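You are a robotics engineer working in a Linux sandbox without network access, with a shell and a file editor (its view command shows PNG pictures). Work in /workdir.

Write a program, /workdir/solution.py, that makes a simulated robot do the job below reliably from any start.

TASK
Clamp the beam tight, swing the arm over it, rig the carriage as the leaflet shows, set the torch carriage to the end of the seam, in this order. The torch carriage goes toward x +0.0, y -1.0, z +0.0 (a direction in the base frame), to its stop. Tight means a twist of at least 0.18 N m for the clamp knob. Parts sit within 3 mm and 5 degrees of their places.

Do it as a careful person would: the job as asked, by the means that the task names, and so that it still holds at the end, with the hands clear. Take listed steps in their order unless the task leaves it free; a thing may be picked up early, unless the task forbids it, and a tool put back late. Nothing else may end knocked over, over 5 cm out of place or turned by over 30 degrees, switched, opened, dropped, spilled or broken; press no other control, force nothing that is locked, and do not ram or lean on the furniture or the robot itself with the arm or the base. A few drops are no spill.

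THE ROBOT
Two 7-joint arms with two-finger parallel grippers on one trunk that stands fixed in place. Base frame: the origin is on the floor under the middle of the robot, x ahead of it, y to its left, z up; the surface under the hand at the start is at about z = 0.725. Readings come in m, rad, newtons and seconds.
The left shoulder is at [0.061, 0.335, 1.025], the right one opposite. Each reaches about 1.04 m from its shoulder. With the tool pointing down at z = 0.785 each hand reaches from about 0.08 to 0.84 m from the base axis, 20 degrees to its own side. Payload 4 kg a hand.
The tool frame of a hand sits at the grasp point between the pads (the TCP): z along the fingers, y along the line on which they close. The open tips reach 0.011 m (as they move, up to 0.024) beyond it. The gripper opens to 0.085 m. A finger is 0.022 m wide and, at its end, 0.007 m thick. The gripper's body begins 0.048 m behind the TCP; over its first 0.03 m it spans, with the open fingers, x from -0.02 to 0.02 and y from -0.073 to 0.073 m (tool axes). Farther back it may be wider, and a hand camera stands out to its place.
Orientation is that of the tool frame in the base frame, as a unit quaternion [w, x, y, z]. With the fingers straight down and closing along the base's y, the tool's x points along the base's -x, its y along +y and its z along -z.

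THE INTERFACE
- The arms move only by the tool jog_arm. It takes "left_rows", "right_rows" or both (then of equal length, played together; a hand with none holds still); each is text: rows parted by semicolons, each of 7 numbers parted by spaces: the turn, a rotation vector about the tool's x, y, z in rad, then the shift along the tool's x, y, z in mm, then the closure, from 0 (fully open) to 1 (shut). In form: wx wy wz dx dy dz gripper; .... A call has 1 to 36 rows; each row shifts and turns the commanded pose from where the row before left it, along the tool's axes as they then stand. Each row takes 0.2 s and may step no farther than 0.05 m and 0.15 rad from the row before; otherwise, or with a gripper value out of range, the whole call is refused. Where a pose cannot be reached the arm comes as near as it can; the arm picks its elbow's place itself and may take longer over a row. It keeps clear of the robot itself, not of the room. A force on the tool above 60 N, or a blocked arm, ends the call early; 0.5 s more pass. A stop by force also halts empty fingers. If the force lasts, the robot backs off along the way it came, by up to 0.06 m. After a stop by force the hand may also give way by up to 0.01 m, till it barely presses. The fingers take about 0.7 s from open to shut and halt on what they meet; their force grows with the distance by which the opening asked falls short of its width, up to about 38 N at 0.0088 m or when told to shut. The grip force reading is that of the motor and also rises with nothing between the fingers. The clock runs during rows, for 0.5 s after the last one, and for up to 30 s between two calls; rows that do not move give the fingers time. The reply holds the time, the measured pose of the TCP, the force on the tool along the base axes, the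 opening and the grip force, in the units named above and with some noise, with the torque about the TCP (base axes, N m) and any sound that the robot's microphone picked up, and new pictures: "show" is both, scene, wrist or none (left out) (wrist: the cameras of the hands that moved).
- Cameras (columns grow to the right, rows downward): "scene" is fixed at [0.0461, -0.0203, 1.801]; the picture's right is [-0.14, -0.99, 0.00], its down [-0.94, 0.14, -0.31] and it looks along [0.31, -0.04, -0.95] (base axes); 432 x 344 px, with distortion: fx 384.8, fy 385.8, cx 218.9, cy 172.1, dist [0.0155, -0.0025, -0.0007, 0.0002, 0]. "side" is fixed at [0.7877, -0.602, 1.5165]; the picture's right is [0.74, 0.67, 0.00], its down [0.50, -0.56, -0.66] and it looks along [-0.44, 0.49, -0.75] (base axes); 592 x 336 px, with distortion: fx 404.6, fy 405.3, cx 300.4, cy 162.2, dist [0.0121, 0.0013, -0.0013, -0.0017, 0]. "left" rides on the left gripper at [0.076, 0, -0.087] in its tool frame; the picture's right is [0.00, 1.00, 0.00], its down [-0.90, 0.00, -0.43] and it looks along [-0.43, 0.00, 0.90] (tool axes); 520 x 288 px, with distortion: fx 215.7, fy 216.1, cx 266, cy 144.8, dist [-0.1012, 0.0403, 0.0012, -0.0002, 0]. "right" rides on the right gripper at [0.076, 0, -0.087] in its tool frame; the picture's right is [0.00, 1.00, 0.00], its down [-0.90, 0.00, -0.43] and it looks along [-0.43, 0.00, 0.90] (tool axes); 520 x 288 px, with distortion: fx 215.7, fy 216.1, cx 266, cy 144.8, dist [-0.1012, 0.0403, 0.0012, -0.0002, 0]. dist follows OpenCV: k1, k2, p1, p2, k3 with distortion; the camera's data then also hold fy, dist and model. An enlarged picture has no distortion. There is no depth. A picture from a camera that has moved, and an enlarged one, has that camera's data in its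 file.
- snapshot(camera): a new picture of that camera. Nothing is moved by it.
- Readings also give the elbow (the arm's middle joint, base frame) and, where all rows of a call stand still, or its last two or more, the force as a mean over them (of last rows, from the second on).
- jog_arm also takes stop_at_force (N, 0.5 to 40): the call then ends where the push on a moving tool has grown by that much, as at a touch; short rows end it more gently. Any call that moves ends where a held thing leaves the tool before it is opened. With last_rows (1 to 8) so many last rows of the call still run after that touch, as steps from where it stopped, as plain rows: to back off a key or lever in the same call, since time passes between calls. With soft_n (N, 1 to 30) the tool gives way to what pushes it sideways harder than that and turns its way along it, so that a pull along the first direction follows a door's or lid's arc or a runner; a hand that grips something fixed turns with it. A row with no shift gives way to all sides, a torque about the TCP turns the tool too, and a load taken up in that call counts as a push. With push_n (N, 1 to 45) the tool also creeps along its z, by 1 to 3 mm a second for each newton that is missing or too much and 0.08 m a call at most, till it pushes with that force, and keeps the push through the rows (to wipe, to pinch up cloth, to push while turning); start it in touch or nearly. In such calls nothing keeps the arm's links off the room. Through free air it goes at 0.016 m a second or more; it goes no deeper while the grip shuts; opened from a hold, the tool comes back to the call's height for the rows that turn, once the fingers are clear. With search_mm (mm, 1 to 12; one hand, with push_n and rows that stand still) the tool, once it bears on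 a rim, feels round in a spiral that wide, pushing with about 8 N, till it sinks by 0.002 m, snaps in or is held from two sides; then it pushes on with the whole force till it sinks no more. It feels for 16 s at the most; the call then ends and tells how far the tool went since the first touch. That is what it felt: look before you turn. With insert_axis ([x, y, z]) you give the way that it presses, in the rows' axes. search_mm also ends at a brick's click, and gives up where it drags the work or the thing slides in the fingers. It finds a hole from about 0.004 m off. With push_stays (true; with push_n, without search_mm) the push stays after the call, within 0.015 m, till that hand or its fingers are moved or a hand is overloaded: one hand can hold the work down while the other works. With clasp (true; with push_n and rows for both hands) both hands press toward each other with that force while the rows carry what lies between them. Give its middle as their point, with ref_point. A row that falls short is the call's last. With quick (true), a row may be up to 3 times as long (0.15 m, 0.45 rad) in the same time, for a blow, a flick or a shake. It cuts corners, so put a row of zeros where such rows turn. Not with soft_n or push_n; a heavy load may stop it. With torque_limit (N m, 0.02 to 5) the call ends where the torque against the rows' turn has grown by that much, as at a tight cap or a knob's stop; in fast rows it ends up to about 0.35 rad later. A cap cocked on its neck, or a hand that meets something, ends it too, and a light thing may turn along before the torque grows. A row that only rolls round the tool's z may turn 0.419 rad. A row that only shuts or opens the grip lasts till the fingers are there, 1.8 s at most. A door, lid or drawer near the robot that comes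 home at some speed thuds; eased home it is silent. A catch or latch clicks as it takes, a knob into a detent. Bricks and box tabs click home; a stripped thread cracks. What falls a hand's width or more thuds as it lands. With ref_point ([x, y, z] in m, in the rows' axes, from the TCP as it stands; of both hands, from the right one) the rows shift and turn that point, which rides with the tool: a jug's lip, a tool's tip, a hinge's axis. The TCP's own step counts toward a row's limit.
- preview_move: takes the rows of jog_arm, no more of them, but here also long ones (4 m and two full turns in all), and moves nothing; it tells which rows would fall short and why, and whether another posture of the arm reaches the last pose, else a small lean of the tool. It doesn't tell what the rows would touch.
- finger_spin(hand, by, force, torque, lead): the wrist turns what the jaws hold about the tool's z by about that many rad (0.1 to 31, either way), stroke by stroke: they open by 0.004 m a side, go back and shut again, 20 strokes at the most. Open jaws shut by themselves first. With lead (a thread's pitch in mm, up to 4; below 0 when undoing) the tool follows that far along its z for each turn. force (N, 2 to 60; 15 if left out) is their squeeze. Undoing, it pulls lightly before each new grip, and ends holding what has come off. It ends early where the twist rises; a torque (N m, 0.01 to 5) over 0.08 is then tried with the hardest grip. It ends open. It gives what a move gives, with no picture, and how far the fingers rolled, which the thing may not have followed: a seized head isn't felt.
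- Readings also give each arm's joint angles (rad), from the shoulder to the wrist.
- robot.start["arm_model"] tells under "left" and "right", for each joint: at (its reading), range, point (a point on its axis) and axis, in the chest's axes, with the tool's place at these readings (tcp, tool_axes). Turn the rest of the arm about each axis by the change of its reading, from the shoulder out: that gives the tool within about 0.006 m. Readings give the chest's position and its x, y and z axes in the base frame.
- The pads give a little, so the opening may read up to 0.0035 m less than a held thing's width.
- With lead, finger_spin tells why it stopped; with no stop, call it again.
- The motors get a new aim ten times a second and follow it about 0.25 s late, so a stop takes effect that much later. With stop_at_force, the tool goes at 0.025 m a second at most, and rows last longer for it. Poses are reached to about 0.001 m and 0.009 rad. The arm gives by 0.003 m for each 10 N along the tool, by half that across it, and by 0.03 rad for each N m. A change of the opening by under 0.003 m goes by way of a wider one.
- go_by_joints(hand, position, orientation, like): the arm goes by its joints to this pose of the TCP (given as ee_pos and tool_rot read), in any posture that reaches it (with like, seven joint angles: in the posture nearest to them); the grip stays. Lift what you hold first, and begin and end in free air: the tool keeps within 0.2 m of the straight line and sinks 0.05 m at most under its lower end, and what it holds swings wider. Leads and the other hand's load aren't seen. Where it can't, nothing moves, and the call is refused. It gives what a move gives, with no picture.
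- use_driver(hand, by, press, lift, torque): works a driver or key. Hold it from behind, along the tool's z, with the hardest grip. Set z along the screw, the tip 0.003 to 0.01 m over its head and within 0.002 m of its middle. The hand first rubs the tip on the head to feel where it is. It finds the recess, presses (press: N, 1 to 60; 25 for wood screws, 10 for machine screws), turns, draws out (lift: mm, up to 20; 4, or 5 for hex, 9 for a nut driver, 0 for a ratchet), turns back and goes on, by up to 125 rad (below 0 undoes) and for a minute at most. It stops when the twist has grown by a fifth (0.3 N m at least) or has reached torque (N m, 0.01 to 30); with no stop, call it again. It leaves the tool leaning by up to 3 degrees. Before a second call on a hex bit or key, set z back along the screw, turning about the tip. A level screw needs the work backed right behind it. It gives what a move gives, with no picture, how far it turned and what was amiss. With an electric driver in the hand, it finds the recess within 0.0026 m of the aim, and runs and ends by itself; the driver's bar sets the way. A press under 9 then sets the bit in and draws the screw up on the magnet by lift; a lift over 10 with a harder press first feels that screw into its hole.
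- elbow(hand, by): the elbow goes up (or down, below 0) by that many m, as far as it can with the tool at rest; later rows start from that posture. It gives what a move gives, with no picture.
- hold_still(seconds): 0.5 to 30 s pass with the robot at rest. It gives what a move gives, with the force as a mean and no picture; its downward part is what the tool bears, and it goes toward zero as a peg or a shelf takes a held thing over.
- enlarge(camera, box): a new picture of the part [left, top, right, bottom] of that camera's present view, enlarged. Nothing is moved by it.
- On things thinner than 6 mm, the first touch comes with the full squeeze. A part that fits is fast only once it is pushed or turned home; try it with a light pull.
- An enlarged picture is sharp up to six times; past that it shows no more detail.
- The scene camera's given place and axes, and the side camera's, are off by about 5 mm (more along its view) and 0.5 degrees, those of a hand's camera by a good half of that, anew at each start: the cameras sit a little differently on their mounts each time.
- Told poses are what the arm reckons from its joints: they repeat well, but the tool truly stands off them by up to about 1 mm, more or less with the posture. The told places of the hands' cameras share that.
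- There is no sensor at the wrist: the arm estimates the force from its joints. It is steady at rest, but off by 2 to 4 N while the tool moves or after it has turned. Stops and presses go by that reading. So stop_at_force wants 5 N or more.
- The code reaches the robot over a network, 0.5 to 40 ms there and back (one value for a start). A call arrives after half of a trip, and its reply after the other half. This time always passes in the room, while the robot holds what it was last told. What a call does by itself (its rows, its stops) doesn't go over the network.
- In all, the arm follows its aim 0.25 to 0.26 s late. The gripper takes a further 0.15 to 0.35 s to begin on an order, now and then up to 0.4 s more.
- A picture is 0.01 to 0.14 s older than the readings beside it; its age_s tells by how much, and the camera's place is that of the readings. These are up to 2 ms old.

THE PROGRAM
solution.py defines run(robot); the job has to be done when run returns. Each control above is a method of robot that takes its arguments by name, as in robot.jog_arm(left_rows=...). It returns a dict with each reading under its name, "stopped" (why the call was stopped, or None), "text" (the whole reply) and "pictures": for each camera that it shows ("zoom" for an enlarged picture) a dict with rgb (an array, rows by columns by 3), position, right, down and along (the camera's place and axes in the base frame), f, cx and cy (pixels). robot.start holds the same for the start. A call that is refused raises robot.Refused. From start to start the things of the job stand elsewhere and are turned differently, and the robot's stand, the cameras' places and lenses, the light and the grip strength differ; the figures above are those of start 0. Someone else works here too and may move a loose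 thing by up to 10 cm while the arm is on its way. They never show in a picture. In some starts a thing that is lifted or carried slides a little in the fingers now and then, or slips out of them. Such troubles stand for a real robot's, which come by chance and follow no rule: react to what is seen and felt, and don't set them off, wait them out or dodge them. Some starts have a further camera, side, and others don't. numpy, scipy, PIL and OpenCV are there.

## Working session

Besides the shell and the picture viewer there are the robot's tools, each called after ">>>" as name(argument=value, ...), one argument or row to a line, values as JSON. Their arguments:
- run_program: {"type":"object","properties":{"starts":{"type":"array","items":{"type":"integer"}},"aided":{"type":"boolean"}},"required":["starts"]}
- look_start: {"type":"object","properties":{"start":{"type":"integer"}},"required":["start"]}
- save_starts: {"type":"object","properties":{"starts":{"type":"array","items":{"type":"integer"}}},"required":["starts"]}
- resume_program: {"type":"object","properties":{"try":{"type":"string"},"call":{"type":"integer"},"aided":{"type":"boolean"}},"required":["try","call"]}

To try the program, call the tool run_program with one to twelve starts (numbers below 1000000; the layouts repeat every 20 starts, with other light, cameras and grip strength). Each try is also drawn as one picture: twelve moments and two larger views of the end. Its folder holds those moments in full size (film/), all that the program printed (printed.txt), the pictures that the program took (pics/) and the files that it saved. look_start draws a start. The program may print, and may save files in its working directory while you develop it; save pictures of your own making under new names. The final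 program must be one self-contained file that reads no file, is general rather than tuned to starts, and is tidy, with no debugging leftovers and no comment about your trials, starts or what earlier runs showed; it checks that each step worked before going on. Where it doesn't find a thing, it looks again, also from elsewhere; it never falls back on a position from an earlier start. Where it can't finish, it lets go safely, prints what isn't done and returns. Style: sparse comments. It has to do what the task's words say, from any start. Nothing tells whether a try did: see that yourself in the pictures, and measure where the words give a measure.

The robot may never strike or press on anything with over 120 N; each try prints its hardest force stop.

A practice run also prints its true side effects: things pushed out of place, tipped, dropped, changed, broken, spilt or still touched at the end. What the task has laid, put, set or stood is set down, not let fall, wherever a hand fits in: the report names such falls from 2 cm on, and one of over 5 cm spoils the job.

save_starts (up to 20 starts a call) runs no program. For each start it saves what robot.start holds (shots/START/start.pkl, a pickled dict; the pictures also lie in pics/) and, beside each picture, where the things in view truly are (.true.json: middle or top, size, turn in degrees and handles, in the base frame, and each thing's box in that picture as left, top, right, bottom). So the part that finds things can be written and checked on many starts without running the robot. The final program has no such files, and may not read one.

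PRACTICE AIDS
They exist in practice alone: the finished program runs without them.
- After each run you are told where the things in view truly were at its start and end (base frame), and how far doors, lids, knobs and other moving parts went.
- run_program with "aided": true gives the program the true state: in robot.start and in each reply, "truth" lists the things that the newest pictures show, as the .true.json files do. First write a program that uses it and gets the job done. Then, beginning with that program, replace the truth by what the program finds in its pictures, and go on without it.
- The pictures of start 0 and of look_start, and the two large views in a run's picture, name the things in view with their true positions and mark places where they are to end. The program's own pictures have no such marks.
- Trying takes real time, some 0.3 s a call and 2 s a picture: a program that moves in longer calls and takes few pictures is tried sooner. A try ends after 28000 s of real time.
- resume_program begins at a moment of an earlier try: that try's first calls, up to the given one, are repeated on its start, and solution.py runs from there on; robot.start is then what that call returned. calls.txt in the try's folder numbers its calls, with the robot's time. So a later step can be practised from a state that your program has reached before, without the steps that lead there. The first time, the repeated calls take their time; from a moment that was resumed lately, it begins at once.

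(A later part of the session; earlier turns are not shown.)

```bash
cd /workdir && cat src/e_scene.py
```

```text
# ---------------------------------------------------------------- scene

FOUND = 0.4
SURVEY = [(420, 560), (540, 400), (580, 240), (560, 80), (340, 150)]
SURVEY_HEIGHT = 1100


class Scene:
    """What is known of the table, and the looking that keeps it up to date."""

    def __init__(self, robot):
        self.link = Link(robot)
        self.arms = [Arm(self.link, side) for side in ('left', 'right')]
        self.table, self.rig, self.carriage = (Body(shape, frame()) for shape in (TABLE_TOP, RIG, CARRIAGE))
        self.swing_arm = Body(SWING_ARM, frame((RAIL_X, PIVOT_Y, 0)))
        self.leaflet, self.block = Body(LEAFLET), Body(BLOCK)
        rig, carriage = self.rig, self.carriage
        self.beam = Part('beam', BEAM, rig, frame((BEAM_X, 0, 34.5), turn(np.pi / 2 * Z)), 17)
        self.straps = [Part('clamp strap', STRAP, rig, frame((STUD_X, y, 53)), 24, flips=True)
                       for y in (-STUD_Y, STUD_Y)]
        self.knobs = [Part('clamp knob', KNOB, rig, frame((STUD_X, y, 67.5)), 12, 7) for y in (STUD_Y, -STUD_Y)]
        self.disc = Part('brake disc', DISC, carriage, frame((RAIL_X, SPINDLE_Y, 57)), 45, flips=True)
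        self.spool = Part('wire spool', SPOOL, carriage, frame((RAIL_X, SPINDLE_Y, 75)), 35, flips=True)
        self.cap = Part('spool cap', CAP, carriage, frame((RAIL_X, SPINDLE_Y, 96)), 9, 3, clicks=True)
        self.handle = Part('push handle', HANDLE, carriage, frame((RAIL_X, SOCKET_Y, 77)), 15, 6, clicks=True)
        self.torch = Part('torch', TORCH, carriage, frame((BEAM_X, PIVOT_Y, 165)), 88, 5, clicks=True)
        self.on_table = [self.beam, self.spool, *self.straps, self.disc, *self.knobs, self.cap]
        self.parts = [*self.on_table, self.handle, self.torch]
        self.free_spots = [np.array([8, y, 12]) for y in (-100, -30)]

    def bodies(self, *but):
        bodies = [self.table, self.rig, self.carriage, self.swing_arm, self.leaflet, self.block]
        bodies += [part for part in self.parts if part.known]
        return [body for body in bodies if body.pose is not None and body not in but]

    @staticmethod
    def lookout(arm, station):
        return arm.base @ frame((station[0], arm.sign * station[1], SURVEY_HEIGHT), facing(arm.sign * np.pi / 2))

    def park(self, arm):
        rest = self.lookout(arm, SURVEY[0])
        if norm((arm.pose - rest)[:3, 3]) > 30:
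            arm.travel(rest, self.bodies())

    def go(self, arm, pose):
        for other in self.arms:
            if other is not arm:
                self.park(other)
        arm.travel(pose, self.bodies())

    def go_to_see(self, arm, point, axes, distance, slant=0.25):
        """Aim the hand's camera at a point, with the tool's axes as nearly as comes easily."""
        options = []
        for yaw in (0, -0.4, 0.4, -0.9, 0.9, -1.5, 1.5, -2.2, 2.2):
            ideal = arm.vantage(point, turn(yaw * Z) @ axes, distance, slant)
            pose = arm.within_reach(ideal, 12)
            pose = arm.within_reach(raised(pose, free_height(pose, arm.points, self.bodies(), 22) - pose[2, 3]), 12)
            options.append((min(arm.strain(pose[None])[0], 15) + 4 * abs(yaw) + norm((pose - ideal)[:3, 3]) / 40, pose))
        for _, pose in sorted(options, key=lambda option: option[0])[:3]:
            try:
                return self.go(arm, pose)
            except Trouble:
                continue
        raise Trouble(f'the {arm.side} hand does not get to where it can see')

    def survey(self):
        views = {arm: [] for arm in self.arms}
        for arm in sorted(self.arms, key=lambda a: a.sign * a.reading[1, 3]):
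            for station in SURVEY[::-1]:
                arm.opening = OPEN
                self.go(arm, self.lookout(arm, station))
                views[arm].append(arm.look())
        return views

    def overview(self):
        """Views of the rig and of the table all round it."""
        views = []
        for arm in self.arms:
            arm.opening = OPEN
            for x, y in ((-110, 60), (150, 40), (170, 260), (150, 480), (-60, 600), (-90, 360)):
                self.go_to_see(arm, np.array([x, arm.sign * y, 0]), facing(arm.sign * np.pi / 2), 420)
                views.append(arm.look())
        return views

    def explore(self):
        for arm in sorted(self.arms, key=lambda a: -a.sign * a.reading[1, 3]):
            arm.move([raised(arm.aim, max(0, SURVEY_HEIGHT - arm.reading[2, 3]))])
            self.park(arm)
        for _ in range(2):
            own = self.survey()
            views = sum(own.values(), [])
            plate = find_plate(views)
            if plate is not None:
                break
        else:
            raise Trouble('the rig is not in sight')
        for arm in self.arms:
            arm.base = inverse(plate) @ arm.base
            arm.table_colour = table_colour([arm.adjust(view) for view in own[arm]])
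            own[arm] = [arm.adjust(view) for view in own[arm]]
        self.find_tall_things(views)
        for arm in self.arms:
            self.calibrate(arm, own[arm])
        self.find_things(views)
        if self.leaflet.pose is None or not all(part.known for part in self.parts):
            self.find_things(self.overview())
        if self.block.pose is None:
            raise Trouble('the torch block is not in sight')
        if self.beam.known:
            self.free_spots.append(self.beam.position * [1, 1, 0])
        for a, b in (self.straps, self.knobs):
            if a.known and b.known and (a.position - b.position) @ (a.goal - b.goal)[:3, 3] < 0:
                a.pose, b.pose = b.pose, a.pose

    def calibrate(self, arm, survey):
        s, views = arm.sign, list(survey)
        for distance in (310, 270):
            for y, yaw, pitch in ((210, -1.7, 0), (0, 0, 0), (210, 0, 0.5), (210, 1.7, 0), (210, 1.57, -0.5),
                                  (-210, 1.3, -0.5)):
                self.go_to_see(arm, np.array([-36, s * y, 14]), facing(np.pi + s * yaw, pitch), distance, 0.37)
                views += [arm.look((-36, s * end, 14), 160) for end in ([y] if y else [-210, 210])]
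            found = calibrate(views, arm.base, self.bodies())
            if found:
                arm.mount, arm.base = found
                arm.relate_readings()
                return [arm.adjust(view) for view in survey]
        raise Trouble('the screws of the rig are not in sight')

    @staticmethod
    def note(body, pose, quality, least=FOUND):
        if quality > least:
            body.pose, body.known = pose, True
        return quality > least

    def find_tall_things(self, views):
        self.note(self.leaflet, *find_leaflet(views, self.bodies(self.leaflet)), 0.12)
        self.find_block(views)

    def find_things(self, views):
        self.find_tall_things(views)
        for part in self.on_table:
            if not part.known:
                self.note(part, *find_standing(part.shape, views, self.bodies()))

    def find_block(self, views, *region):
        others = self.bodies(self.block, self.handle, self.torch)
        if self.note(self.block, *find_standing(BLOCK, views, others, *region), 0.33):
            for part, seat in ((self.handle, (35, 0, 25)), (self.torch, (-30, 0, 20))):
                guesses = [self.block.pose @ turned(yaw * Z) @ frame(seat) for yaw in (0, np.pi)]
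                if not part.fitted:
                    self.note(part, *best_fit(part.shape, guesses, views, SLIDING, others), 0.25)

    def refresh(self, views, spot):
        """Follow up loose things near a spot that are no longer where they were."""
        for body in (self.block, *(part for part in self.on_table if part.known and not part.fitted)):
            if body.pose is None or norm((body.position - spot)[:2]) > 320:
                continue
            others = self.bodies(body)
            in_sight = any(view.sees(body.position[None], others)[0] for view in views)
            if in_sight and best_fit(body.shape, [body.pose], views, FLAT, others, (4,))[1] > FOUND:
                continue
            if body is not self.block:
                self.note(body, *find_standing(body.shape, views, others, body.position, 2 * [110 + body.size / 2]), 0.5)
            elif in_sight:
                self.find_block(views, body.position, (190, 190))

    def look_around(self, spot):
        spot = np.r_[spot[:2], 20]
        arm = min(self.arms, key=lambda a: abs(norm((spot - carry(a.base, a.shoulder))[:2]) - 420))
        out = spot - carry(arm.base, arm.shoulder)
        views = []
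        for roll in (-2.3, -0.8, 0.8, 2.3):
            arm.opening = OPEN
            self.go_to_see(arm, spot, facing(np.arctan2(out[1], out[0]) + np.pi + roll, -0.15), 320)
            views.append(arm.look())
        self.refresh(views, spot)
        return views

    def leads(self, part):
        """Spots where a missing part may be: where it was last, then wherever its colour shows."""
        last = np.zeros(3) if part.pose is None else part.position
        if part.pose is not None:
            yield last
        views = self.overview()
        self.find_block(views)
        if part.known or self.note(part, *find_standing(part.shape, views, self.bodies(part))):
            yield part.position
        cells = grid(spread(-260, 450, 3), spread(-750, 750, 3), [15])
        spots = [patch.mean(0) for patch in patches(part.shape.colour, views, cells, self.bodies(part))
                 if 100 < 9 * len(patch) < 120 * part.size]
        yield from sorted(spots, key=lambda spot: norm(spot - last))[:4]

    def locate(self, part, guesses, views):
        pose, quality = fit_resting(part.shape, guesses, views, self.bodies(part))
        return face_seam(pose, views) if part is self.beam and quality else pose, quality

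    def hunt(self, part):
        finds = [(None, 0)]
        for spot in self.leads(part):
            views, others = self.look_around(spot), self.bodies(part)
            guesses = [raised(part.goal, part.slack), part.pose, find_fallen(part.shape, views, others, spot)[0],
                       find_standing(part.shape, views, others, spot, 2 * [200 + part.size / 2])[0]]
            finds.append(self.locate(part, [pose for pose in guesses if pose is not None], views))
            if finds[-1][1] > FOUND:
                break
        part.known = self.note(part, *max(finds, key=lambda find: find[1]), 0.28)
        if not part.known:
            raise Trouble(f'the {part.name} is not in sight')

    def examine(self, part, views):
        """Measure the part's pose anew in close views. Returns how far it is from where it was thought."""
        before = part.pose
        part.known = self.note(part, *self.locate(part, [before], views), 0.3)
        if not part.known:
            raise Trouble(f'the {part.name} is not where it was')
        return max(*norm(part.ends(part.pose) - part.ends(before), axis=1), 30 * norm((part.pose - before)[:3, 2]))

    def move_carriage(self, y):
        shift = (np.clip(y, -TRAVEL, 0) - self.carriage.position[1]) * Y
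        for body in (self.carriage, self.swing_arm, *(p for p in self.parts if p.fitted and p.mount is self.carriage)):
            body.pose = shifted(body.pose, shift)

    def sight_carriage(self, arm):
        middle = carry(self.carriage.pose, (RAIL_X - 20, PIVOT_Y - 10, 100))
        self.go_to_see(arm, middle, facing(np.pi), 300)
        views = [arm.look(middle, 280)]
        guesses = [frame(y * Y) for y in spread(-TRAVEL, 0, 11)]
        pose, quality = best_fit(CARRIAGE, guesses, views, (0, 10, 0, 0, 0, 0), self.bodies(self.carriage, self.rig))
        if quality < 0.2:
            raise Trouble('the carriage is not in sight')
        self.move_carriage(pose[1, 3])
        return views

    def sight_swing(self, arm):
        """Measure the angle of the swing arm."""
        views = self.sight_carriage(arm)
        guesses = [frame(self.swing_arm.position, turn(-a * Z)) for a in spread(0, np.pi / 2, 0.12)]
        if not self.note(self.swing_arm, *best_fit(SWING_ARM, guesses, views, (0, 0, 0, 0, 0, 0.2), []), 0.2):
            raise Trouble('the swing arm is not in sight')
        return -turn_of(self.swing_arm.pose[:3, :3])[2]
```

```bash
cd /workdir && cat src/f_job.py src/z_debug.py; cat opt/*; cat lg.sh gl.sh
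```

```text
# ---------------------------------------------------------------- the job

KNOB_TORQUE, THREAD_PITCH = 0.3, 1.25
TIPPING_GAP, ATTEMPTS = 7, 7


class Job(Scene):
    def steps(self):
        rigging = (self.disc, self.spool, self.cap, self.handle, self.torch)
        return [*((f'fit the {p.name}', self.fit_part, p) for p in (self.beam, *self.straps)),
                *(('fit and tighten the clamp knob', self.tighten, knob) for knob in self.knobs),
                ('swing the arm over the beam', self.swing_over),
                *((f'fit the {p.name}', self.fit_part, p) for p in rigging),
                ('run the carriage to the end of the seam', self.run_carriage)]

    def persist(self, step, *arguments):
        reason = 'it did not take'
        for _ in range(ATTEMPTS):
            try:
                if step(*arguments):
                    return
            except Trouble as trouble:
                reason = str(trouble)
                self.let_go()
        raise Trouble(reason)

    def let_go(self):
        """Set down whatever a hand still holds, and draw the hands back."""
        for arm in self.arms:
            if arm.held and arm.width > 6:
                try:
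                    self.set_down(arm, self.taken_from)
                except Trouble:
                    arm.sink(0)
            if arm.opening < arm.width - 2 or arm.held:
                self.release(arm)

    def release(self, arm):
        if arm.held:
            self.taken.pose, arm.held = arm.pose @ arm.held.pose, None
        arm.grip(arm.width + FINGER_ROOM)
        arm.move(3 * [arm.aim @ frame(-BACK_OFF * Z)], 12)

    def fit_part(self, part):
        """One try at bringing a part to its seat, or nearer to that. Returns whether it sits."""
        def done():
            return part.sits(0) and part.clicked if part.clicks else part.sits(part.slack)

        if not part.known:
            self.hunt(part)
        if not done():
            plan, to_seat = self.approach(part)
            self.take(part, plan)
            if to_seat:
                self.insert(plan.arm, part, plan.goal)
            else:
                self.set_down(plan.arm, plan.goal)
            self.release(plan.arm)
            views = [plan.arm.look(part.position, part.size + 50)]
            self.examine(part, views + self.close_views(plan.arm, part, plan.arm.pose[:3, :3]))
            if part.mount is self.carriage:
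                self.sight_carriage(plan.arm)
        part.fitted = done()
        if part.fitted:
            part.pose = raised(part.goal, 0 if part.sits(0) else part.slack)
        return part.fitted

    def plan(self, part):
        """A plan to the part's seat, or else to a place from where there will be one."""
        bodies = self.bodies(part)
        plan = plan_carry(self.arms, part, part.goal @ part.symmetries, bodies)
        if plan:
            return plan, True
        if part.shape.is_round:
            ways = [(0 * X, 0, (0,)), (np.pi / 2 * Y, 0, (0,))]
        else:
            tilt = 0.78 * np.arctan2(*part.shape.high[1:])
            ways = [(0 * X, 0, (0,)), (tilt * X, TIPPING_GAP, (-np.pi / 2, np.pi / 2)),
                    ((np.pi / 2 + tilt) * X, TIPPING_GAP, (0,))]
        for attitude, gap, rolls in ways:
            places = list(self.resting_places(part, turn(attitude), gap))
            plan = places and plan_carry(self.arms, part, places, bodies, rolls)
            if plan:
                return plan, False
        part.known = False
        raise Trouble(f'there is no way to grasp the {part.name}')

    def resting_places(self, part, attitude, gap):
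        points = part.shape.skin(5)[0]
        for spot, yaw in product(self.free_spots, np.arange(24) * np.pi / 12):
            pose = frame(spot + (gap - (points @ attitude[2]).min()) * Z, turn(yaw * Z) @ attitude)
            new = norm(pose[:3, 3] - part.position) > 60 or abs(pose[2, 2] - part.pose[2, 2]) > 0.1
            if new and gaps(carry(raised(pose, 10), points), self.bodies(part), 9).min() > 8:
                yield from (pose, pose @ turned(np.pi * Z))

    def close_views(self, arm, part, axes):
        views = []
        ends = part.ends(part.pose)
        for point in 0.85 * ends + 0.15 * part.position if norm((ends[0] - ends[1])[:2]) > 100 else [part.position]:
            self.go_to_see(arm, point, axes, 190, 0.12)
            views.append(arm.look(point, min(part.size, 70) + 50))
        return views

    def approach(self, part):
        """Bring a hand over the part, looking on the way, till the plan fits what it sees."""
        for first in (True, False, False):
            plan, to_seat = self.plan(part)
            arm, part.pose = plan.arm, plan.start
            axes = (plan.start @ plan.grasp)[:3, :3]
            arm.opening = OPEN
            if first:
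                before = [(body, body.pose) for body in self.bodies()]
                self.go_to_see(arm, part.position, axes, 330)
                self.refresh([arm.look()], part.position)
                if any(body.pose is not pose for body, pose in before):
                    continue
            views = self.close_views(arm, part, axes)
            arm.opening = plan.width + FINGER_ROOM
            self.go(arm, plan.start @ plan.grasp @ frame(-BACK_OFF * Z))
            last = [arm.look(part.position, part.size + 50)]
            moved = self.examine(part, views + last)
            if last[0].sees(part.position[None], self.bodies(part))[0]:
                if colour_share(part.shape, part.pose, last, self.bodies(part)) < 0.15:
                    part.known = False
                    raise Trouble(f'the {part.name} has been moved')
            if moved < 6:
                return plan, to_seat
        raise Trouble(f'the {part.name} does not lie still')

    def reach_in(self, arm, pose):
        arm.move(2 * [pose @ frame((8 - BACK_OFF) * Z)], 8)
        for _ in range(3):
            if not arm.move([pose], 4, stop_at_force=8):
                return
        if norm((arm.pose - pose)[:3, 3]) > 2.5:
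            arm.move([pose @ frame(-BACK_OFF * Z)], 12)
            raise Trouble('something is in the way of the fingers')
        arm.move([raised(arm.aim, 1.5)])

    def take(self, part, plan):
        arm = plan.arm
        part.known = part.clicked = False
        self.reach_in(arm, part.pose @ plan.grasp)
        arm.grip(0)
        if abs(arm.width - plan.width + 1) > 3.5:
            raise Trouble(f'the fingers did not close on the {part.name}')
        held = inverse(arm.pose) @ part.pose
        across = Y - held[1, 2] * held[:3, 2] if part.shape.is_round else (held @ plan.grasp)[:3, 1]
        arm.held = Body(part.shape, frame(held[:3, 3] * [1, 0, 1], turn(swing(across, Y)) @ held[:3, :3]))
        self.taken, self.taken_from = part, part.pose
        lifted = raised(arm.aim, self.depth_of(part.shape, part.pose) + 6)
        back = -BACK_OFF * lifted[:3, 2] * [1, 1, 0]
        arm.move([lifted, arm.within_reach(shifted(lifted, back + norm(back) / 3 * Z))], 8)

    def depth_of(self, shape, pose):
        """How far a shape has to rise from a pose to be free."""
        points = carry(pose, shape.skin(5)[0])
        return next((h for h in range(5, 150, 5) if gaps(points + h * Z, self.bodies(), 4).min() > 3), 150)

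    def check_hold(self, arm):
        """See whether the held part has slid in the fingers."""
        if arm.width < 6:
            raise Trouble('the part has slipped out')
        hand, shape = arm.pose, arm.held.shape
        thought = hand @ arm.held.pose
        view = arm.look(carry(thought, (shape.low + shape.high) / 2), 90)
        freedom = np.kron(np.eye(2), hand[:3, :3]) * [5, 0.5, 5, 0.01, 0.15, 0.01]
        pose, support = fit(shape, thought, [view], freedom, self.bodies(), (8, 3, 1.5))
        if support > 0.25 and norm(self.taken.ends(pose) - self.taken.ends(thought), axis=1).max() > 2.5:
            arm.held.pose = inverse(hand) @ pose

    def lower(self, arm, goal, rise, slack):
        """Lower the held part to a goal that it meets at rise above it. Returns whether it got there."""
        self.check_hold(arm)
        target = goal @ inverse(arm.held.pose)
        arm.move(2 * [raised(target, rise + 9)], 4)
        arm.settle(raised(target, rise + 3.5))
        arm.sink(target[2, 3] - 6)
        if rise and arm.pose[2, 3] > target[2, 3] + slack + 2.5:
            arm.call('jog_arm', **arm.rows(2 * [arm.aim]), push_n=10, search_mm=4, insert_axis=list(-arm.aim[2, :3]))
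            arm.sink(target[2, 3] - 6)
        if arm.pose[2, 3] < target[2, 3] + slack + 2.5:
            return True
        arm.move(3 * [raised(arm.aim, target[2, 3] + rise + 18 - arm.aim[2, 3])], 6)
        return False

    def set_down(self, arm, goal):
        rise = self.depth_of(arm.held.shape, goal) - 5
        self.go(arm, raised(goal, rise + 18) @ inverse(arm.held.pose))
        if not any(self.lower(arm, goal, rise, 3) for _ in range(2)):
            raise Trouble('the part cannot be set down there')

    def insert(self, arm, part, goal):
        self.go(arm, raised(goal, part.rise + 18) @ inverse(arm.held.pose))
        self.link.sounds.clear()
        if not any(self.lower(arm, goal, part.rise, part.slack) for _ in range(3)):
            raise Trouble(f'the {part.name} does not go in')
        for force in (20, 26, 32) if part.clicks else ():
            arm.feel(-25 * Z, force, 1.5)
            part.clicked = self.link.clicked()
            if part.clicked:
                break

    def hold(self, part, **options):
        """Bring open fingers round a fitted part."""
        plan = plan_hold(self.arms, part, self.bodies(part), **options)
        if not plan:
            raise Trouble(f'the {part.name} is out of reach')
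        plan.arm.opening = plan.width + FINGER_ROOM
        self.go(plan.arm, plan.start @ plan.grasp @ frame(-BACK_OFF * Z))
        self.reach_in(plan.arm, plan.start @ plan.grasp)
        return plan.arm

    def tighten(self, knob):
        if not self.fit_part(knob):
            return False
        arm = self.hold(knob, along_axis=True)
        for _ in range(6):
            arm.settle(frame((*knob.goal[:2, 3], arm.aim[2, 3]), facing(yaw_of(arm.aim))))
            stop = arm.call('finger_spin', hand=arm.side, by=31, force=15, torque=KNOB_TORQUE, lead=THREAD_PITCH)
            if stop:
                break
        arm.move(3 * [raised(arm.aim, BACK_OFF)], 12)
        knob.pose = knob.goal
        views = [arm.look(knob.position, 80)]
        self.examine(knob, views + self.close_views(arm, knob, facing(np.pi)))
        tight = 'rose to the torque' in stop and knob.sits(0)
        if tight:
            knob.pose = knob.goal
        return tight

    def swing_over(self):
        def grasp(swung):
            turning = frame(self.swing_arm.position, turn(-swung * Z))
            return turning @ frame((0, -70, 131 + tip(19)), facing(1.5 * np.pi))

        arm = min(self.arms, key=lambda a: a.strain(np.array([grasp(0), grasp(np.pi / 2)])).sum())
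        arm.opening = OPEN
        start = self.sight_swing(arm)
        arm.opening = 36
        self.go(arm, raised(grasp(start), BACK_OFF))
        self.reach_in(arm, grasp(start))
        arm.grip(19)
        nearly = max(start, np.radians(84))
        arm.move([grasp(a) for a in spread(start, nearly, 0.07)])
        stopped = arm.move([grasp(a) for a in spread(nearly, np.radians(97), 0.018)], stop_at_force=6)
        self.release(arm)
        arm.opening = OPEN
        if abs(self.sight_swing(arm) - np.pi / 2) > 0.03 or not stopped:
            return False
        self.swing_arm.pose = frame(self.swing_arm.position, turn(-np.pi / 2 * Z))
        return True

    def run_carriage(self):
        way = -TRAVEL * Y - self.carriage.position
        arm = self.hold(self.handle, shift=way)
        arm.grip(18)
        start = arm.aim
        end = shifted(start, way)
        for _ in range(4):
            if not arm.move([shifted(end, 10 * Y)], 8, stop_at_force=14):
                break
        stopped = arm.feel(-25 * Y, 12, 2)
        self.move_carriage(self.carriage.position[1] + (arm.pose - start)[1, 3])
        self.release(arm)
        arm.opening = OPEN
        self.sight_carriage(arm)
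        return stopped and self.carriage.position[1] < 1.5 - TRAVEL


def run(robot):
    job = Job(robot)
    steps = job.steps()
    try:
        job.explore()
        while steps:
            job.persist(*steps[0][1:])
            del steps[0]
    except Trouble as trouble:
        print(f'Stopped because {trouble}. Not done: {"; ".join(step[0] for step in steps)}.')
    for arm in job.arms:
        try:
            job.park(arm)
        except Trouble as trouble:
            print(f'The {arm.side} hand is not parked: {trouble}.')


# ================================================================ development log
import pickle, time, traceback, inspect as _insp
np.set_printoptions(suppress=True, precision=1, linewidth=250, floatmode='fixed')
_F = open('log.txt', 'w', buffering=1); _V = []; _S = {'n': 0, 'job': None, 'truth': []}; _EV = []
def _log(*a): print(*a, file=_F)
def _ev(*a):
    _log('##', *a); _EV.append(' '.join(map(str, a)))
def _who():
    return '/'.join([f.function for f in _insp.stack(0)[2:12] if f.function not in ('act', 'call', 'move', 'w', 'g', '<genexpr>', '<listcomp>', 'persist', 'run', '_run_code', '<module>', '_run_module_as_main')][:3])
def _pp(T):
    return '%s y%.0f l%.0f' % (T[:3, 3], np.degrees(yaw_of(T)), np.degrees(angle(T[:3, 2], -Z)))
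def _pq(T):
    return 'None' if T is None else '%s z%s x%.1f' % (T[:3, 3], np.round(T[:3, 2] * 57.3, 1), np.degrees(np.arctan2(T[1, 0], T[0, 0])))
class _Robot:
    def __init__(s, r): s.r = r; s.start = r.start; s.Refused = r.Refused
    def __getattr__(s, name):
        def g(**k):
            _S['n'] += 1
            r = getattr(s.r, name)(**k)
            if r.get('truth') and r.get('pictures'): _S['truth'] = r['truth']
            if name == 'preview_move' and 'every row is in reach' not in r: _log('PREVIEW', _who(), r['text'].split('(row')[-1][:90]); _EV.append('pv')
            return r
        return g
def _wrap(cls, name, after):
    f = getattr(cls, name)
    def w(s, *a, **k):
        t = time.process_time(); r = f(s, *a, **k); _S['dt'] = time.process_time() - t
        after(s, r, *a, **k); return r
    setattr(cls, name, w)
def _act(s, r, control, **k):
    side = k.get('hand') or ('left' if 'left_rows' in k else 'right')
    arm = _S['job'].arms[side == 'right']; L = s.last
    ex = {a: b for a, b in L.items() if not a.startswith(('left_', 'right_', 'chest', 'stops', 'stopped in', 'left joints', 'right joints')) and a not in ('text', 'pictures', 'truth', 'time_s') and b is not None}
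    e = _S.pop('aim', None)
    e = '' if e is None else 'e%s r%s' % ((arm.pose - e)[:3, 3], np.rint(turn_of(arm.pose[:3, :3] @ e[:3, :3].T) * 1000).astype(int))
    _log('%4d %6.1f %s %-32s' % (_S['n'], L['time_s'], side[0], _who()), _pp(arm.pose), e, 'F', arm.read('contact_force'), 'w%.1f' % arm.width, 'q', arm.read('joint angles'),
         str(ex).replace('the force on the tool changed by as much as was asked', 'TOUCH').replace("; the commanded pose now lies on the row's line, as far along as the tool got", '') if ex else '')
    if 'search_mm' in k: _ev('search', _S['job'].taken.name)
    if 'thud' in str(L.get('heard')) or 'crack' in str(L.get('heard')): _ev(L['heard'])
    if control == 'go_by_joints': _ev('by_joints')
_wrap(Link, 'act', _act)
_mv = Arm.move
def move(s, poses, *a, **k):
    _S['aim'] = poses[-1]; return _mv(s, poses, *a, **k)
Arm.move = move
def _state():
    j = _S['job']; names = {id(v): k for k, v in globals().items() if isinstance(v, Shape)}
    return [(names[id(b.shape)], b.pose) for b in j.bodies()]
_vi = View.__init__
def _init(s, picture, riders):
    _vi(s, picture, riders); s.picture = picture
View.__init__ = _init
def _look(s, v, *a):
    p = dict(v.picture); p['rgb'] = cv2.imencode('.jpg', p['rgb'][:, :, ::-1], [1, 98, cv2.IMWRITE_JPEG_SAMPLING_FACTOR, cv2.IMWRITE_JPEG_SAMPLING_FACTOR_444])[1]
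    v.k = len(_V)
    _V.append(dict(p=p, n=_S['n'], side=s.side, who=_who(), pose=v.pose, hand=s.pose, w=s.width, tc=s.table_colour, rider=v.riders[0].pose, bodies=_state(), held=s.held and s.held.pose, truth=_S['truth'], base=s.base))
    _log('%4d view %d' % (_S['n'], v.k), _who())
_wrap(Arm, 'look', _look)
_wrap(Scene, 'calibrate', lambda s, r, arm, v: _log('CAL', arm.side, 'mount', arm.mount[:3, 3], turn_of(arm.mount[:3, :3]) * 1000, 'O', inverse(arm.base)[:3, 3], 'yaw %.1f' % (1000 * turn_of(arm.base[:3, :3])[2]), 'cam', arm.camera[:3, 3], 'off', arm.offset, '%.0fs' % _S['dt']))
_nt = Scene.note
def note(body, pose, quality, *a):
    old = body.pose; r = _nt(body, pose, quality, *a)
    _log('NOTE', _who(), getattr(body, 'name', ''), 'q%.2f' % quality, r, _pq(pose), '' if old is None or pose is None else 'd%s' % (pose - old)[:3, 3]); return r
Scene.note = staticmethod(note)
_wrap(Job, 'plan', lambda s, r, part: _log('PLAN', part.name, r[0].arm.side, 'cost %.1f' % r[0].cost, 'seat', r[1], 'grasp', inverse(r[0].grasp)[:3, 3], 'pick', _pp(r[0].start @ r[0].grasp), 'put', _pp(r[0].goal @ r[0].grasp), '%.1fs' % _S['dt']))
_ft = fit
def fit(shape, pose, views, *a, **k):
    r = _ft(shape, pose, views, *a, **k)
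    if _insp.currentframe().f_back.f_code.co_name == 'check_hold':
        j = _S['job']; H = [a for a in j.arms if a.held][0].pose[:3, :3]
        _log('HOLD', j.taken.name, 'view', views[0].k, 'sup %.2f' % r[1], 'd', (r[0] - pose)[:3, 3] @ H, 'deg', np.degrees(turn_of(r[0][:3, :3] @ pose[:3, :3].T)) @ H, 'foot', (j.taken.ends(r[0]) - j.taken.ends(pose))[0] @ H)
    return r
fit = fit
_ti = Trouble.__init__
def _tinit(s, m):
    _ti(s, m); _ev('%d TROUBLE' % _S['n'], m[:110])
Trouble.__init__ = _tinit
_wrap(Job, 'persist', lambda s, r, step, *a: _log('DONE', step.__name__, a and a[0].name))
_ji = Scene.__init__
def _jinit(s, r):
    _S['job'] = s; _ji(s, r)
Scene.__init__ = _jinit
_run = run
def run(robot):
    t = time.time()
    try: _run(_Robot(robot))
    except Exception:
        _log(traceback.format_exc()); print(traceback.format_exc()[-500:])
    finally:
        pickle.dump(_V, open('views.pkl', 'wb'))
        print('t=%.0f real=%.0f cpu=%.0f' % (_S['job'].link.last['time_s'], time.time() - t, time.process_time()), ' | '.join(_EV)[:600])
#OPTIONS
Job.tighten = Job.fit_part
#!/bin/bash
# usage: lg.sh RUN from to
awk -v a=$2 -v b=$3 '{ if ($1 ~ /^[0-9]+$/) n=$1; if (n>=a && n<=b) print }' /workdir/runs/$1/log.txt | sed -e 's/  */ /g; s/\[ /[/g' -e "${Q:-s/ q \[[^]]*\]//}" | cut -c1-${W:-200}
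#!/bin/bash
# gl.sh RUN pattern before after
grep -B$3 -A$4 -m${M:-1} -- "$2" /workdir/runs/$1/log.txt | sed -e 's/  */ /g; s/\[ /[/g; s/ q \[[^]]*\]//; s/\/fit_part//g; s/.stopped.: .stopped in row [0-9]* ([a-z]* hand)://; s/-0\.0/0/g; s/\b0\.0\b/0/g' | cut -c1-${W:-190}
```

```bash
cd /workdir && for r in runs/020_*; do echo "== $r: $(grep -c 'rose to the torque' $r/log.txt) tight, clicks: $(grep -c -E 'snap|click' $r/log.txt)"; grep '^##' $r/log.txt | cut -c1-100; done; ls runs/020_start145 runs/020_start145/film
```

```text
== runs/020_start130: 2 tight, clicks: 4
## 163 TROUBLE stopped in row 12 (right hand): the held thing left the tool; the commanded pose is n
== runs/020_start131: 2 tight, clicks: 4
## 274 TROUBLE the clamp knob has been moved
## search torch
== runs/020_start132: 2 tight, clicks: 4
== runs/020_start134: 2 tight, clicks: 4
== runs/020_start135: 2 tight, clicks: 4
== runs/020_start136: 2 tight, clicks: 4
## 467 TROUBLE stopped in row 28 (right hand): the held thing left the tool; the commanded pose is n
== runs/020_start137: 2 tight, clicks: 4
## thud
## 518 TROUBLE stopped in row 26 (right hand): the held thing left the tool; the commanded pose is n
== runs/020_start138: 2 tight, clicks: 4
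## search clamp knob
== runs/020_start139: 2 tight, clicks: 4
## search clamp strap
== runs/020_start142: 2 tight, clicks: 4
== runs/020_start145: 2 tight, clicks: 4
## 381 TROUBLE the wire spool is not where it was
== runs/020_start148: 2 tight, clicks: 4
## 161 TROUBLE the fingers did not close on the clamp strap
runs/020_start145:
calls.txt
film
film.png
log.txt
pics
printed.txt
solution.py
views.pkl

runs/020_start145/film:
00_0s.png
01_27s.png
02_51s.png
03_95s.png
04_120s.png
05_179s.png
06_224s.png
07_282s.png
08_467s.png
09_763s.png
10_946s.png
11_1134s.png
```

```bash
cd /workdir && ./gl.sh 020_start145 TROUBLE 22 25 | cut -c1-170
```

```text
 359 847.9 l grip/release [60.9 170.2 77.8] y-120 l0 e[-0.1 0.3 0] r[2 1 0] F [-1.9 0.1 -0.4] w52.8 
 360 849.8 l release [60.6 169.7 137.8] y-120 l0 e[-0.5 -0.2 0] r[1 1 0] F [-1.4 1.8 -0.2] w52.8 
 361 view 66 fit_part
 363 851.5 l travel/go/go_to_see [34.7 124.3 195.3] y-120 l0 e[0.4 0.5 -0.2] r[-1 -5 2] F [-1.0 0.4 -2.7] w52.8 
 364 852.8 l travel/go/go_to_see [34.1 124.1 195.2] y-120 l0 e[-0.2 0.3 -0.3] r[-3 -2 0] F [-1.3 0.9 -2.9] w52.8 
 365 view 67 close_views
NOTE examine brake disc q0.79 True [60.4 169.7 57.2] z[0 0 -57.3] x60.0 d[-0.5 -0.7 0.1]
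 367 855.5 l travel/go/go_to_see [25.9 108.1 304.9] y180 l0 e[0.2 -0.6 0.8] r[-6 4 0] F [-0.7 0.3 -1.1] w52.8 
 368 856.9 l travel/go/go_to_see [26.3 108.6 304.3] y180 l0 e[0.6 -0.1 0.2] r[-6 4 0] F [-0.9 1.6 -1.6] w52.8 
 369 view 68 sight_carriage
DONE fit_part brake disc
PLAN wire spool left cost 4.4 seat True grasp [0 0 9.9] pick [234.5 283.1 22.8] y165 l8 put [60.7 171.2 84.8] y105 l8 1.1s
 371 862.2 l travel/go/go_to_see [188.8 296.1 252.6] y166 l8 e[0.3 0.6 0.5] r[0 0 6] F [-0.8 0.1 -1.7] w84.8 
 372 863.6 l travel/go/go_to_see [188.5 295.6 245.0] y165 l8 e[0 0.1 0.3] r[1 0 -4] F [-1.7 1.7 -1.5] w84.8 
 373 view 69 approach
 375 865.5 l travel/go/go_to_see [170.9 299.7 141.4] y165 l8 e[-0.5 0.1 0.1] r[1 0 -4] F [-2.4 1.8 -3.0] w84.8 
 376 867.0 l travel/go/go_to_see [171.7 299.5 106.5] y165 l8 e[0.3 -0.1 -0.3] r[1 0 -4] F [-2.4 0.1 -1.5] w84.8 
 377 view 70 close_views/approach
 379 868.7 l travel/go/approach [227.5 286.0 94.7] y166 l7 e[0.6 0.9 0.2] r[2 1 6] F [-3.2 1.3 -1.0] w72.0 
 380 870.0 l travel/go/approach [227.4 284.6 82.7] y166 l7 e[0.5 -0.5 0.4] r[2 0 6] F [-2.1 1.0 -1.5] w72.0 
 381 view 71 approach
NOTE examine/approach wire spool q0.27 False [237.1 282.5 14.6] z[6.5 -7.3 -56.5] x-14.2 d[1.4 -0.3 1.6]
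## 381 TROUBLE the wire spool is not where it was
 383 874.5 l travel/go/go_to_see [172.4 276.2 241.1] y33 l8 e[-0.2 -0.1 0.3] r[-1 3 -3] F [-3.3 -0.3 -1.0] w84.8 
 384 875.9 l travel/go/go_to_see [172.4 276.3 240.3] y33 l8 e[-0.2 0 -0.5] r[-2 3 1] F [-3.3 0 -0.7] w84.8 
 385 view 72 look_around/hunt
 387 878.9 l travel/go/go_to_see [114.5 300.7 240.9] y119 l8 e[-0.3 -0.2 0.1] r[-2 -3 3] F [-1.4 1.8 -0.2] w84.8 
 388 880.3 l travel/go/go_to_see [114.8 301.2 240.5] y119 l8 e[0 0.3 -0.3] r[-2 -3 1] F [-0.8 1.7 -0.2] w84.8 
 389 view 73 look_around/hunt
 391 883.6 l travel/go/go_to_see [123.5 329.3 240.9] y-150 l9 e[1.2 0.6 0.1] r[-3 1 -5] F [-1.3 0.7 -2.3] w84.8 
 392 884.9 l travel/go/go_to_see [121.9 329.4 240.9] y-150 l9 e[-0.4 0.7 0.1] r[-1 -1 -7] F [-0.7 0.1 -2.0] w84.8 
 393 view 74 look_around/hunt
 395 888.0 l travel/go/go_to_see [184.5 320.1 241.2] y-63 l9 e[-0.1 -0.1 0.4] r[-1 1 5] F [-4.0 -0.6 -1.2] w84.8 
 396 889.3 l travel/go/go_to_see [184.4 320.2 241.5] y-63 l9 e[-0.2 0 0.7] r[-2 -1 3] F [-4.1 -0.4 -1.2] w84.8 
 397 view 75 look_around/hunt
NOTE hunt wire spool q0.68 True [265.6 225.4 13.0] z[0 0 57.3] x0 d[29.9 -57.4 0]
PLAN wire spool left cost 7.9 seat True grasp [0 0 12.9] pick [260.1 228.6 24.2] y150 l30 put [57.8 175.6 86.2] y120 l30 1.0s
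 399 902.6 l travel/go/go_to_see [167.7 282.1 217.6] y150 l30 e[0.1 -0.1 -0.5] r[3 -3 1] F [-2.9 0.2 -1.8] w84.8 
 400 903.9 l travel/go/go_to_see [167.3 282.0 216.5] y150 l30 e[-0.3 -0.2 -0.3] r[3 -1 3] F [-2.8 -0.2 -2.1] w84.8 
 401 view 76 approach
 403 905.9 l travel/go/go_to_see [181.0 274.2 103.0] y150 l30 e[-0.5 0 0.3] r[3 4 1] F [-2.5 1.0 -0.1] w84.8 
 404 907.4 l travel/go/go_to_see [181.3 275.0 74.4] y150 l30 e[-0.2 0.8 0.2] r[3 4 1] F [-2.1 0.5 -1.5] w84.8 
 405 view 77 close_views/approach
 407 909.0 l travel/go/approach [234.2 244.2 75.3] y150 l30 e[0.1 0.6 -0.8] r[0 2 2] F [-2.3 2.4 -3.1] w72.0 
 408 910.4 l travel/go/approach [233.8 243.7 76.3] y150 l30 e[-0.3 0.1 0.2] r[-1 -2 2] F [-1.9 2.2 -2.8] w72.0 
 409 view 78 approach
NOTE examine/approach wire spool q0.87 True [266.0 225.6 13.0] z[0 0 57.3] x150.0 d[0.3 0.2 0]
 410 911.7 l reach_in/take [237.7 241.4 69.1] y150 l30 e[-0.2 -0.4 -0.1] r[-1 -2 2] F [-1.4 1.0 -3.0] w72.0 
```

```bash
cd /workdir && ./gl.sh 020_start148 TROUBLE 14 20 | grep -v travel | cut -c1-170; echo; ./gl.sh 020_start130 TROUBLE 5 22 | grep -v 'go_to_see' | cut -c1-200; echo; ./gl.sh 020_start136 TROUBLE 5 22 | grep -v 'go_to_see' | cut -c1-200; echo;  ./gl.sh 020_start137 TROUBLE 6 22 | grep -v 'go_to_see' | cut -c1-200
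```

```text
 150 view 32 approach
NOTE refresh/approach clamp knob q0.00 False None 
 154 view 33 close_views/approach
 158 view 34 approach
NOTE examine/approach clamp strap q0.87 True [170.7 -421.2 6.0] z[0 0 -57.3] x57.8 d[-0.2 0.3 0]
 159 216.9 r reach_in/take [164.6 -429.4 80.1] y-122 l8 e[-0.9 -0.1 0.4] r[2 -3 6] F [6.3 -4.1 -1.0] w36.4 
 160 220.2 r reach_in/take [168.9 -422.7 27.8] y-122 l8 e[-0.3 0.9 -0.4] r[4 -2 6] F [-0.2 2.7 -0.1] w36.4 
 161 221.6 r grip/take [168.9 -423.6 28.7] y-122 l7 e[-0.2 -0.3 0.7] r[-4 2 1] F [-1.2 2.5 0] w0.0 
## 161 TROUBLE the fingers did not close on the clamp strap
 165 view 35 look_around/hunt
 169 view 36 look_around/hunt
 173 view 37 look_around/hunt
 177 view 38 look_around/hunt
NOTE refresh/look_around/hunt clamp knob q0.53 True [145.5 -180.3 8.5] z[0 0 57.3] x84.1 d[-1.0 -13.5 0]
NOTE hunt clamp strap q0.84 True [143.1 -477.9 6.0] z[0 0 57.3] x56.6 d[-27.6 -56.8 0]
PLAN clamp strap right cost 4.5 seat True grasp [0 0 20.8] pick [143.1 -477.9 26.8] y-123 l0 put [-80.0 -160.0 73.8] y-180 l0 0.5s
 181 view 39 approach
NOTE refresh/approach clamp knob q0.00 False None 

 158 207.2 r reach_in/take [145.9 -451.0 78.9] y124 l0 e[0.2 0.1 0.1] r[-2 1 -1] F [1.6 -1.6 -2.5] w35.5 
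 159 210.6 r reach_in/take [145.9 -451.0 26.9] y124 l0 e[0.2 0.1 0.1] r[-2 1 -1] F [0.6 0.7 -1.3] w35.5 
 160 211.9 r grip/take [145.8 -451.0 27.0] y124 l0 e[0 0.1 0.1] r[2 1 -1] F [0.2 0.6 -1.1] w22.1 
 161 213.1 r take [146.0 -451.0 38.4] y124 l0 e[0.2 0 0.5] r[1 1 0] F [-0.2 -0.8 -2.0] w22.1 
 163 216.0 r travel/go/insert [58.5 -339.1 44.0] y146 l0 e[138.6 -179.1 -72.0] r[2 -2 -598] F [0.1 0.1 -0.6] w0.0 { the held thing left the tool; the commanded pose is now the measured one'}
## 163 TROUBLE stopped in row 12 (right hand): the held thing left the tool; the commanded pose is now the measured one
 164 217.1 r grip/release/let_go [58.8 -340.1 44.2] y146 l0 e[0.3 -1.0 0.2] r[-2 -1 0] F [-0.2 -0.9 -1.1] w13.9 
 165 219.1 r release/let_go [58.2 -339.9 104.1] y146 l0 e[-0.3 -0.4 0] r[-2 -1 0] F [-2.5 -0.5 -1.5] w13.9 
 169 view 35 look_around/hunt
 173 view 36 look_around/hunt
 177 view 37 look_around/hunt
 181 view 38 look_around/hunt
NOTE hunt clamp strap q0.91 True [100.5 -391.1 6.0] z[0 0 57.3] x138.5 d[41.9 -51.9 -17.0]
PLAN clamp strap right cost 5.9 seat True grasp [0 0 20.8] pick [100.5 -391.1 26.8] y138 l0 put [-80.0 -160.0 73.8] y-0 l0 0.6s
 185 view 39 approach
NOTE refresh/approach clamp knob q0.00 False None 

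 462 950.4 r reach_in/take [159.9 -362.4 181.2] y-177 l0 e[0.2 0.3 -0.5] r[2 0 3] F [-0.1 0.2 -0.6] w37.4 
 463 953.5 r reach_in/take [159.7 -362.6 128.9] y-177 l0 e[0 0.1 -0.8] r[2 2 3] F [0 -0.7 -0.3] w37.4 
 464 954.8 r grip/take [159.5 -362.2 129.1] y-177 l0 e[-0.2 0.4 -0.3] r[-7 -3 -6] F [-0.6 -0.9 1.1] w24.2 
 465 956.4 r take [159.5 -362.9 155.2] y-177 l0 e[-0.1 -0.5 -0.1] r[-4 -2 -4] F [-1.5 1.0 -0.8] w24.2 
 467 962.6 r travel/go/insert [83.4 -29.7 123.1] y-110 l0 e[22.4 -96.0 0.5] r[-5 0 -345] F [-1.5 0.3 2.7] w0.0 { the held thing left the tool; the commanded pose is now the measured one'}
## 467 TROUBLE stopped in row 28 (right hand): the held thing left the tool; the commanded pose is now the measured one
 468 963.5 r grip/release/let_go [84.7 -32.0 123.2] y-110 l0 e[1.3 -2.3 0.1] r[1 -2 0] F [-1.1 0.5 1.4] w14.0 
 469 965.6 r release/let_go [83.9 -31.6 183.2] y-110 l0 e[0.1 -1.2 0.1] r[1 -1 -2] F [-0.7 -0.1 -0.1] w14.0 
 473 view 86 look_around/hunt
 477 view 87 look_around/hunt
 481 view 88 look_around/hunt
 485 view 89 look_around/hunt
NOTE hunt push handle q0.64 True [241.7 7.2 12.0] z[-12.8 55.8 0] x12.9 d[158.2 36.9 -98.5]
PLAN push handle left cost 17.2 seat True grasp [0 0 26.7] pick [232.5 21.8 32.4] y98 l40 put [50.4 48.0 93.3] y60 l52 0.9s
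 487 993.7 r travel/park/go [-28.6 -508.9 373.6] y-90 l0 e[-0.7 0.7 -0.5] r[1 -1 0] F [-0.3 -0.5 1.3] w85.0 
 488 995.8 r travel/park/go [-29.2 -510.5 373.9] y-90 l0 e[-1.3 -0.9 -0.2] r[1 -4 0] F [-2.0 -0.1 1.8] w85.0 
 492 view 90 approach

 513 1008.5 r reach_in/take [108.0 -299.3 178.3] y-171 l0 e[-0.3 0 -0.3] r[2 -6 0] F [1.5 1.6 -1.3] w40.9 
 514 1011.6 r reach_in/take [108.3 -299.4 126.7] y-171 l0 e[0 -0.1 0.1] r[2 -4 0] F [-0.3 -0.2 1.0] w40.9 
 515 1013.0 r grip/take [108.3 -299.6 126.7] y-171 l0 e[0 -0.3 0.1] r[1 -2 0] F [0.2 -0.8 1.1] w26.8 
 516 1016.3 r take [108.1 -299.7 228.6] y-171 l0 e[-0.1 -0.2 0.9] r[1 -4 0] F [-0.5 -0.4 -1.8] w26.8 
 518 1021.9 r travel/go/insert [-20.8 38.8 263.6] y-166 l0 e[28.2 -71.2 -20.5] r[1 0 -16] F [-0.7 -0.2 1.6] w0.0 { the held thing left the tool; the commanded pose is now the measured one', 
## thud
## 518 TROUBLE stopped in row 26 (right hand): the held thing left the tool; the commanded pose is now the measured one
 519 1023.0 r grip/release/let_go [-20.5 38.3 262.0] y-166 l0 e[0.3 -0.5 -1.6] r[0 0 0] F [-1.0 -1.1 1.4] w14.1 
 520 1025.1 r release/let_go [-20.8 38.3 322.2] y-166 l0 e[0.1 -0.2 -0.8] r[0 0 0] F [-0.6 0 0.6] w14.1 
 522 1030.4 r travel/park/go [-131.7 -610.5 376.0] y-90 l0 e[-2.0 1.1 0.7] r[-3 0 -6] F [-2.1 -0.6 -0.1] w14.1 
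 523 1032.5 r travel/park/go [-131.1 -611.7 375.6] y-90 l0 e[-1.4 -0.1 0.3] r[-3 0 -6] F [-2.3 -1.8 0.3] w14.1 
 527 view 93 look_around/hunt
 531 view 94 look_around/hunt
 535 view 95 look_around/hunt
 539 view 96 look_around/hunt
NOTE hunt torch q0.54 True [-4.7 -3.6 120.0] z[0 0 57.3] x0.0 d[16.0 -42.4 -130.5]
PLAN torch left cost 0.9 seat True grasp [0 0 13.0] pick [-4.7 -3.6 133.0] y150 l0 put [-49.0 110.0 178.0] y150 l0 0.8s
 543 view 97 approach
```

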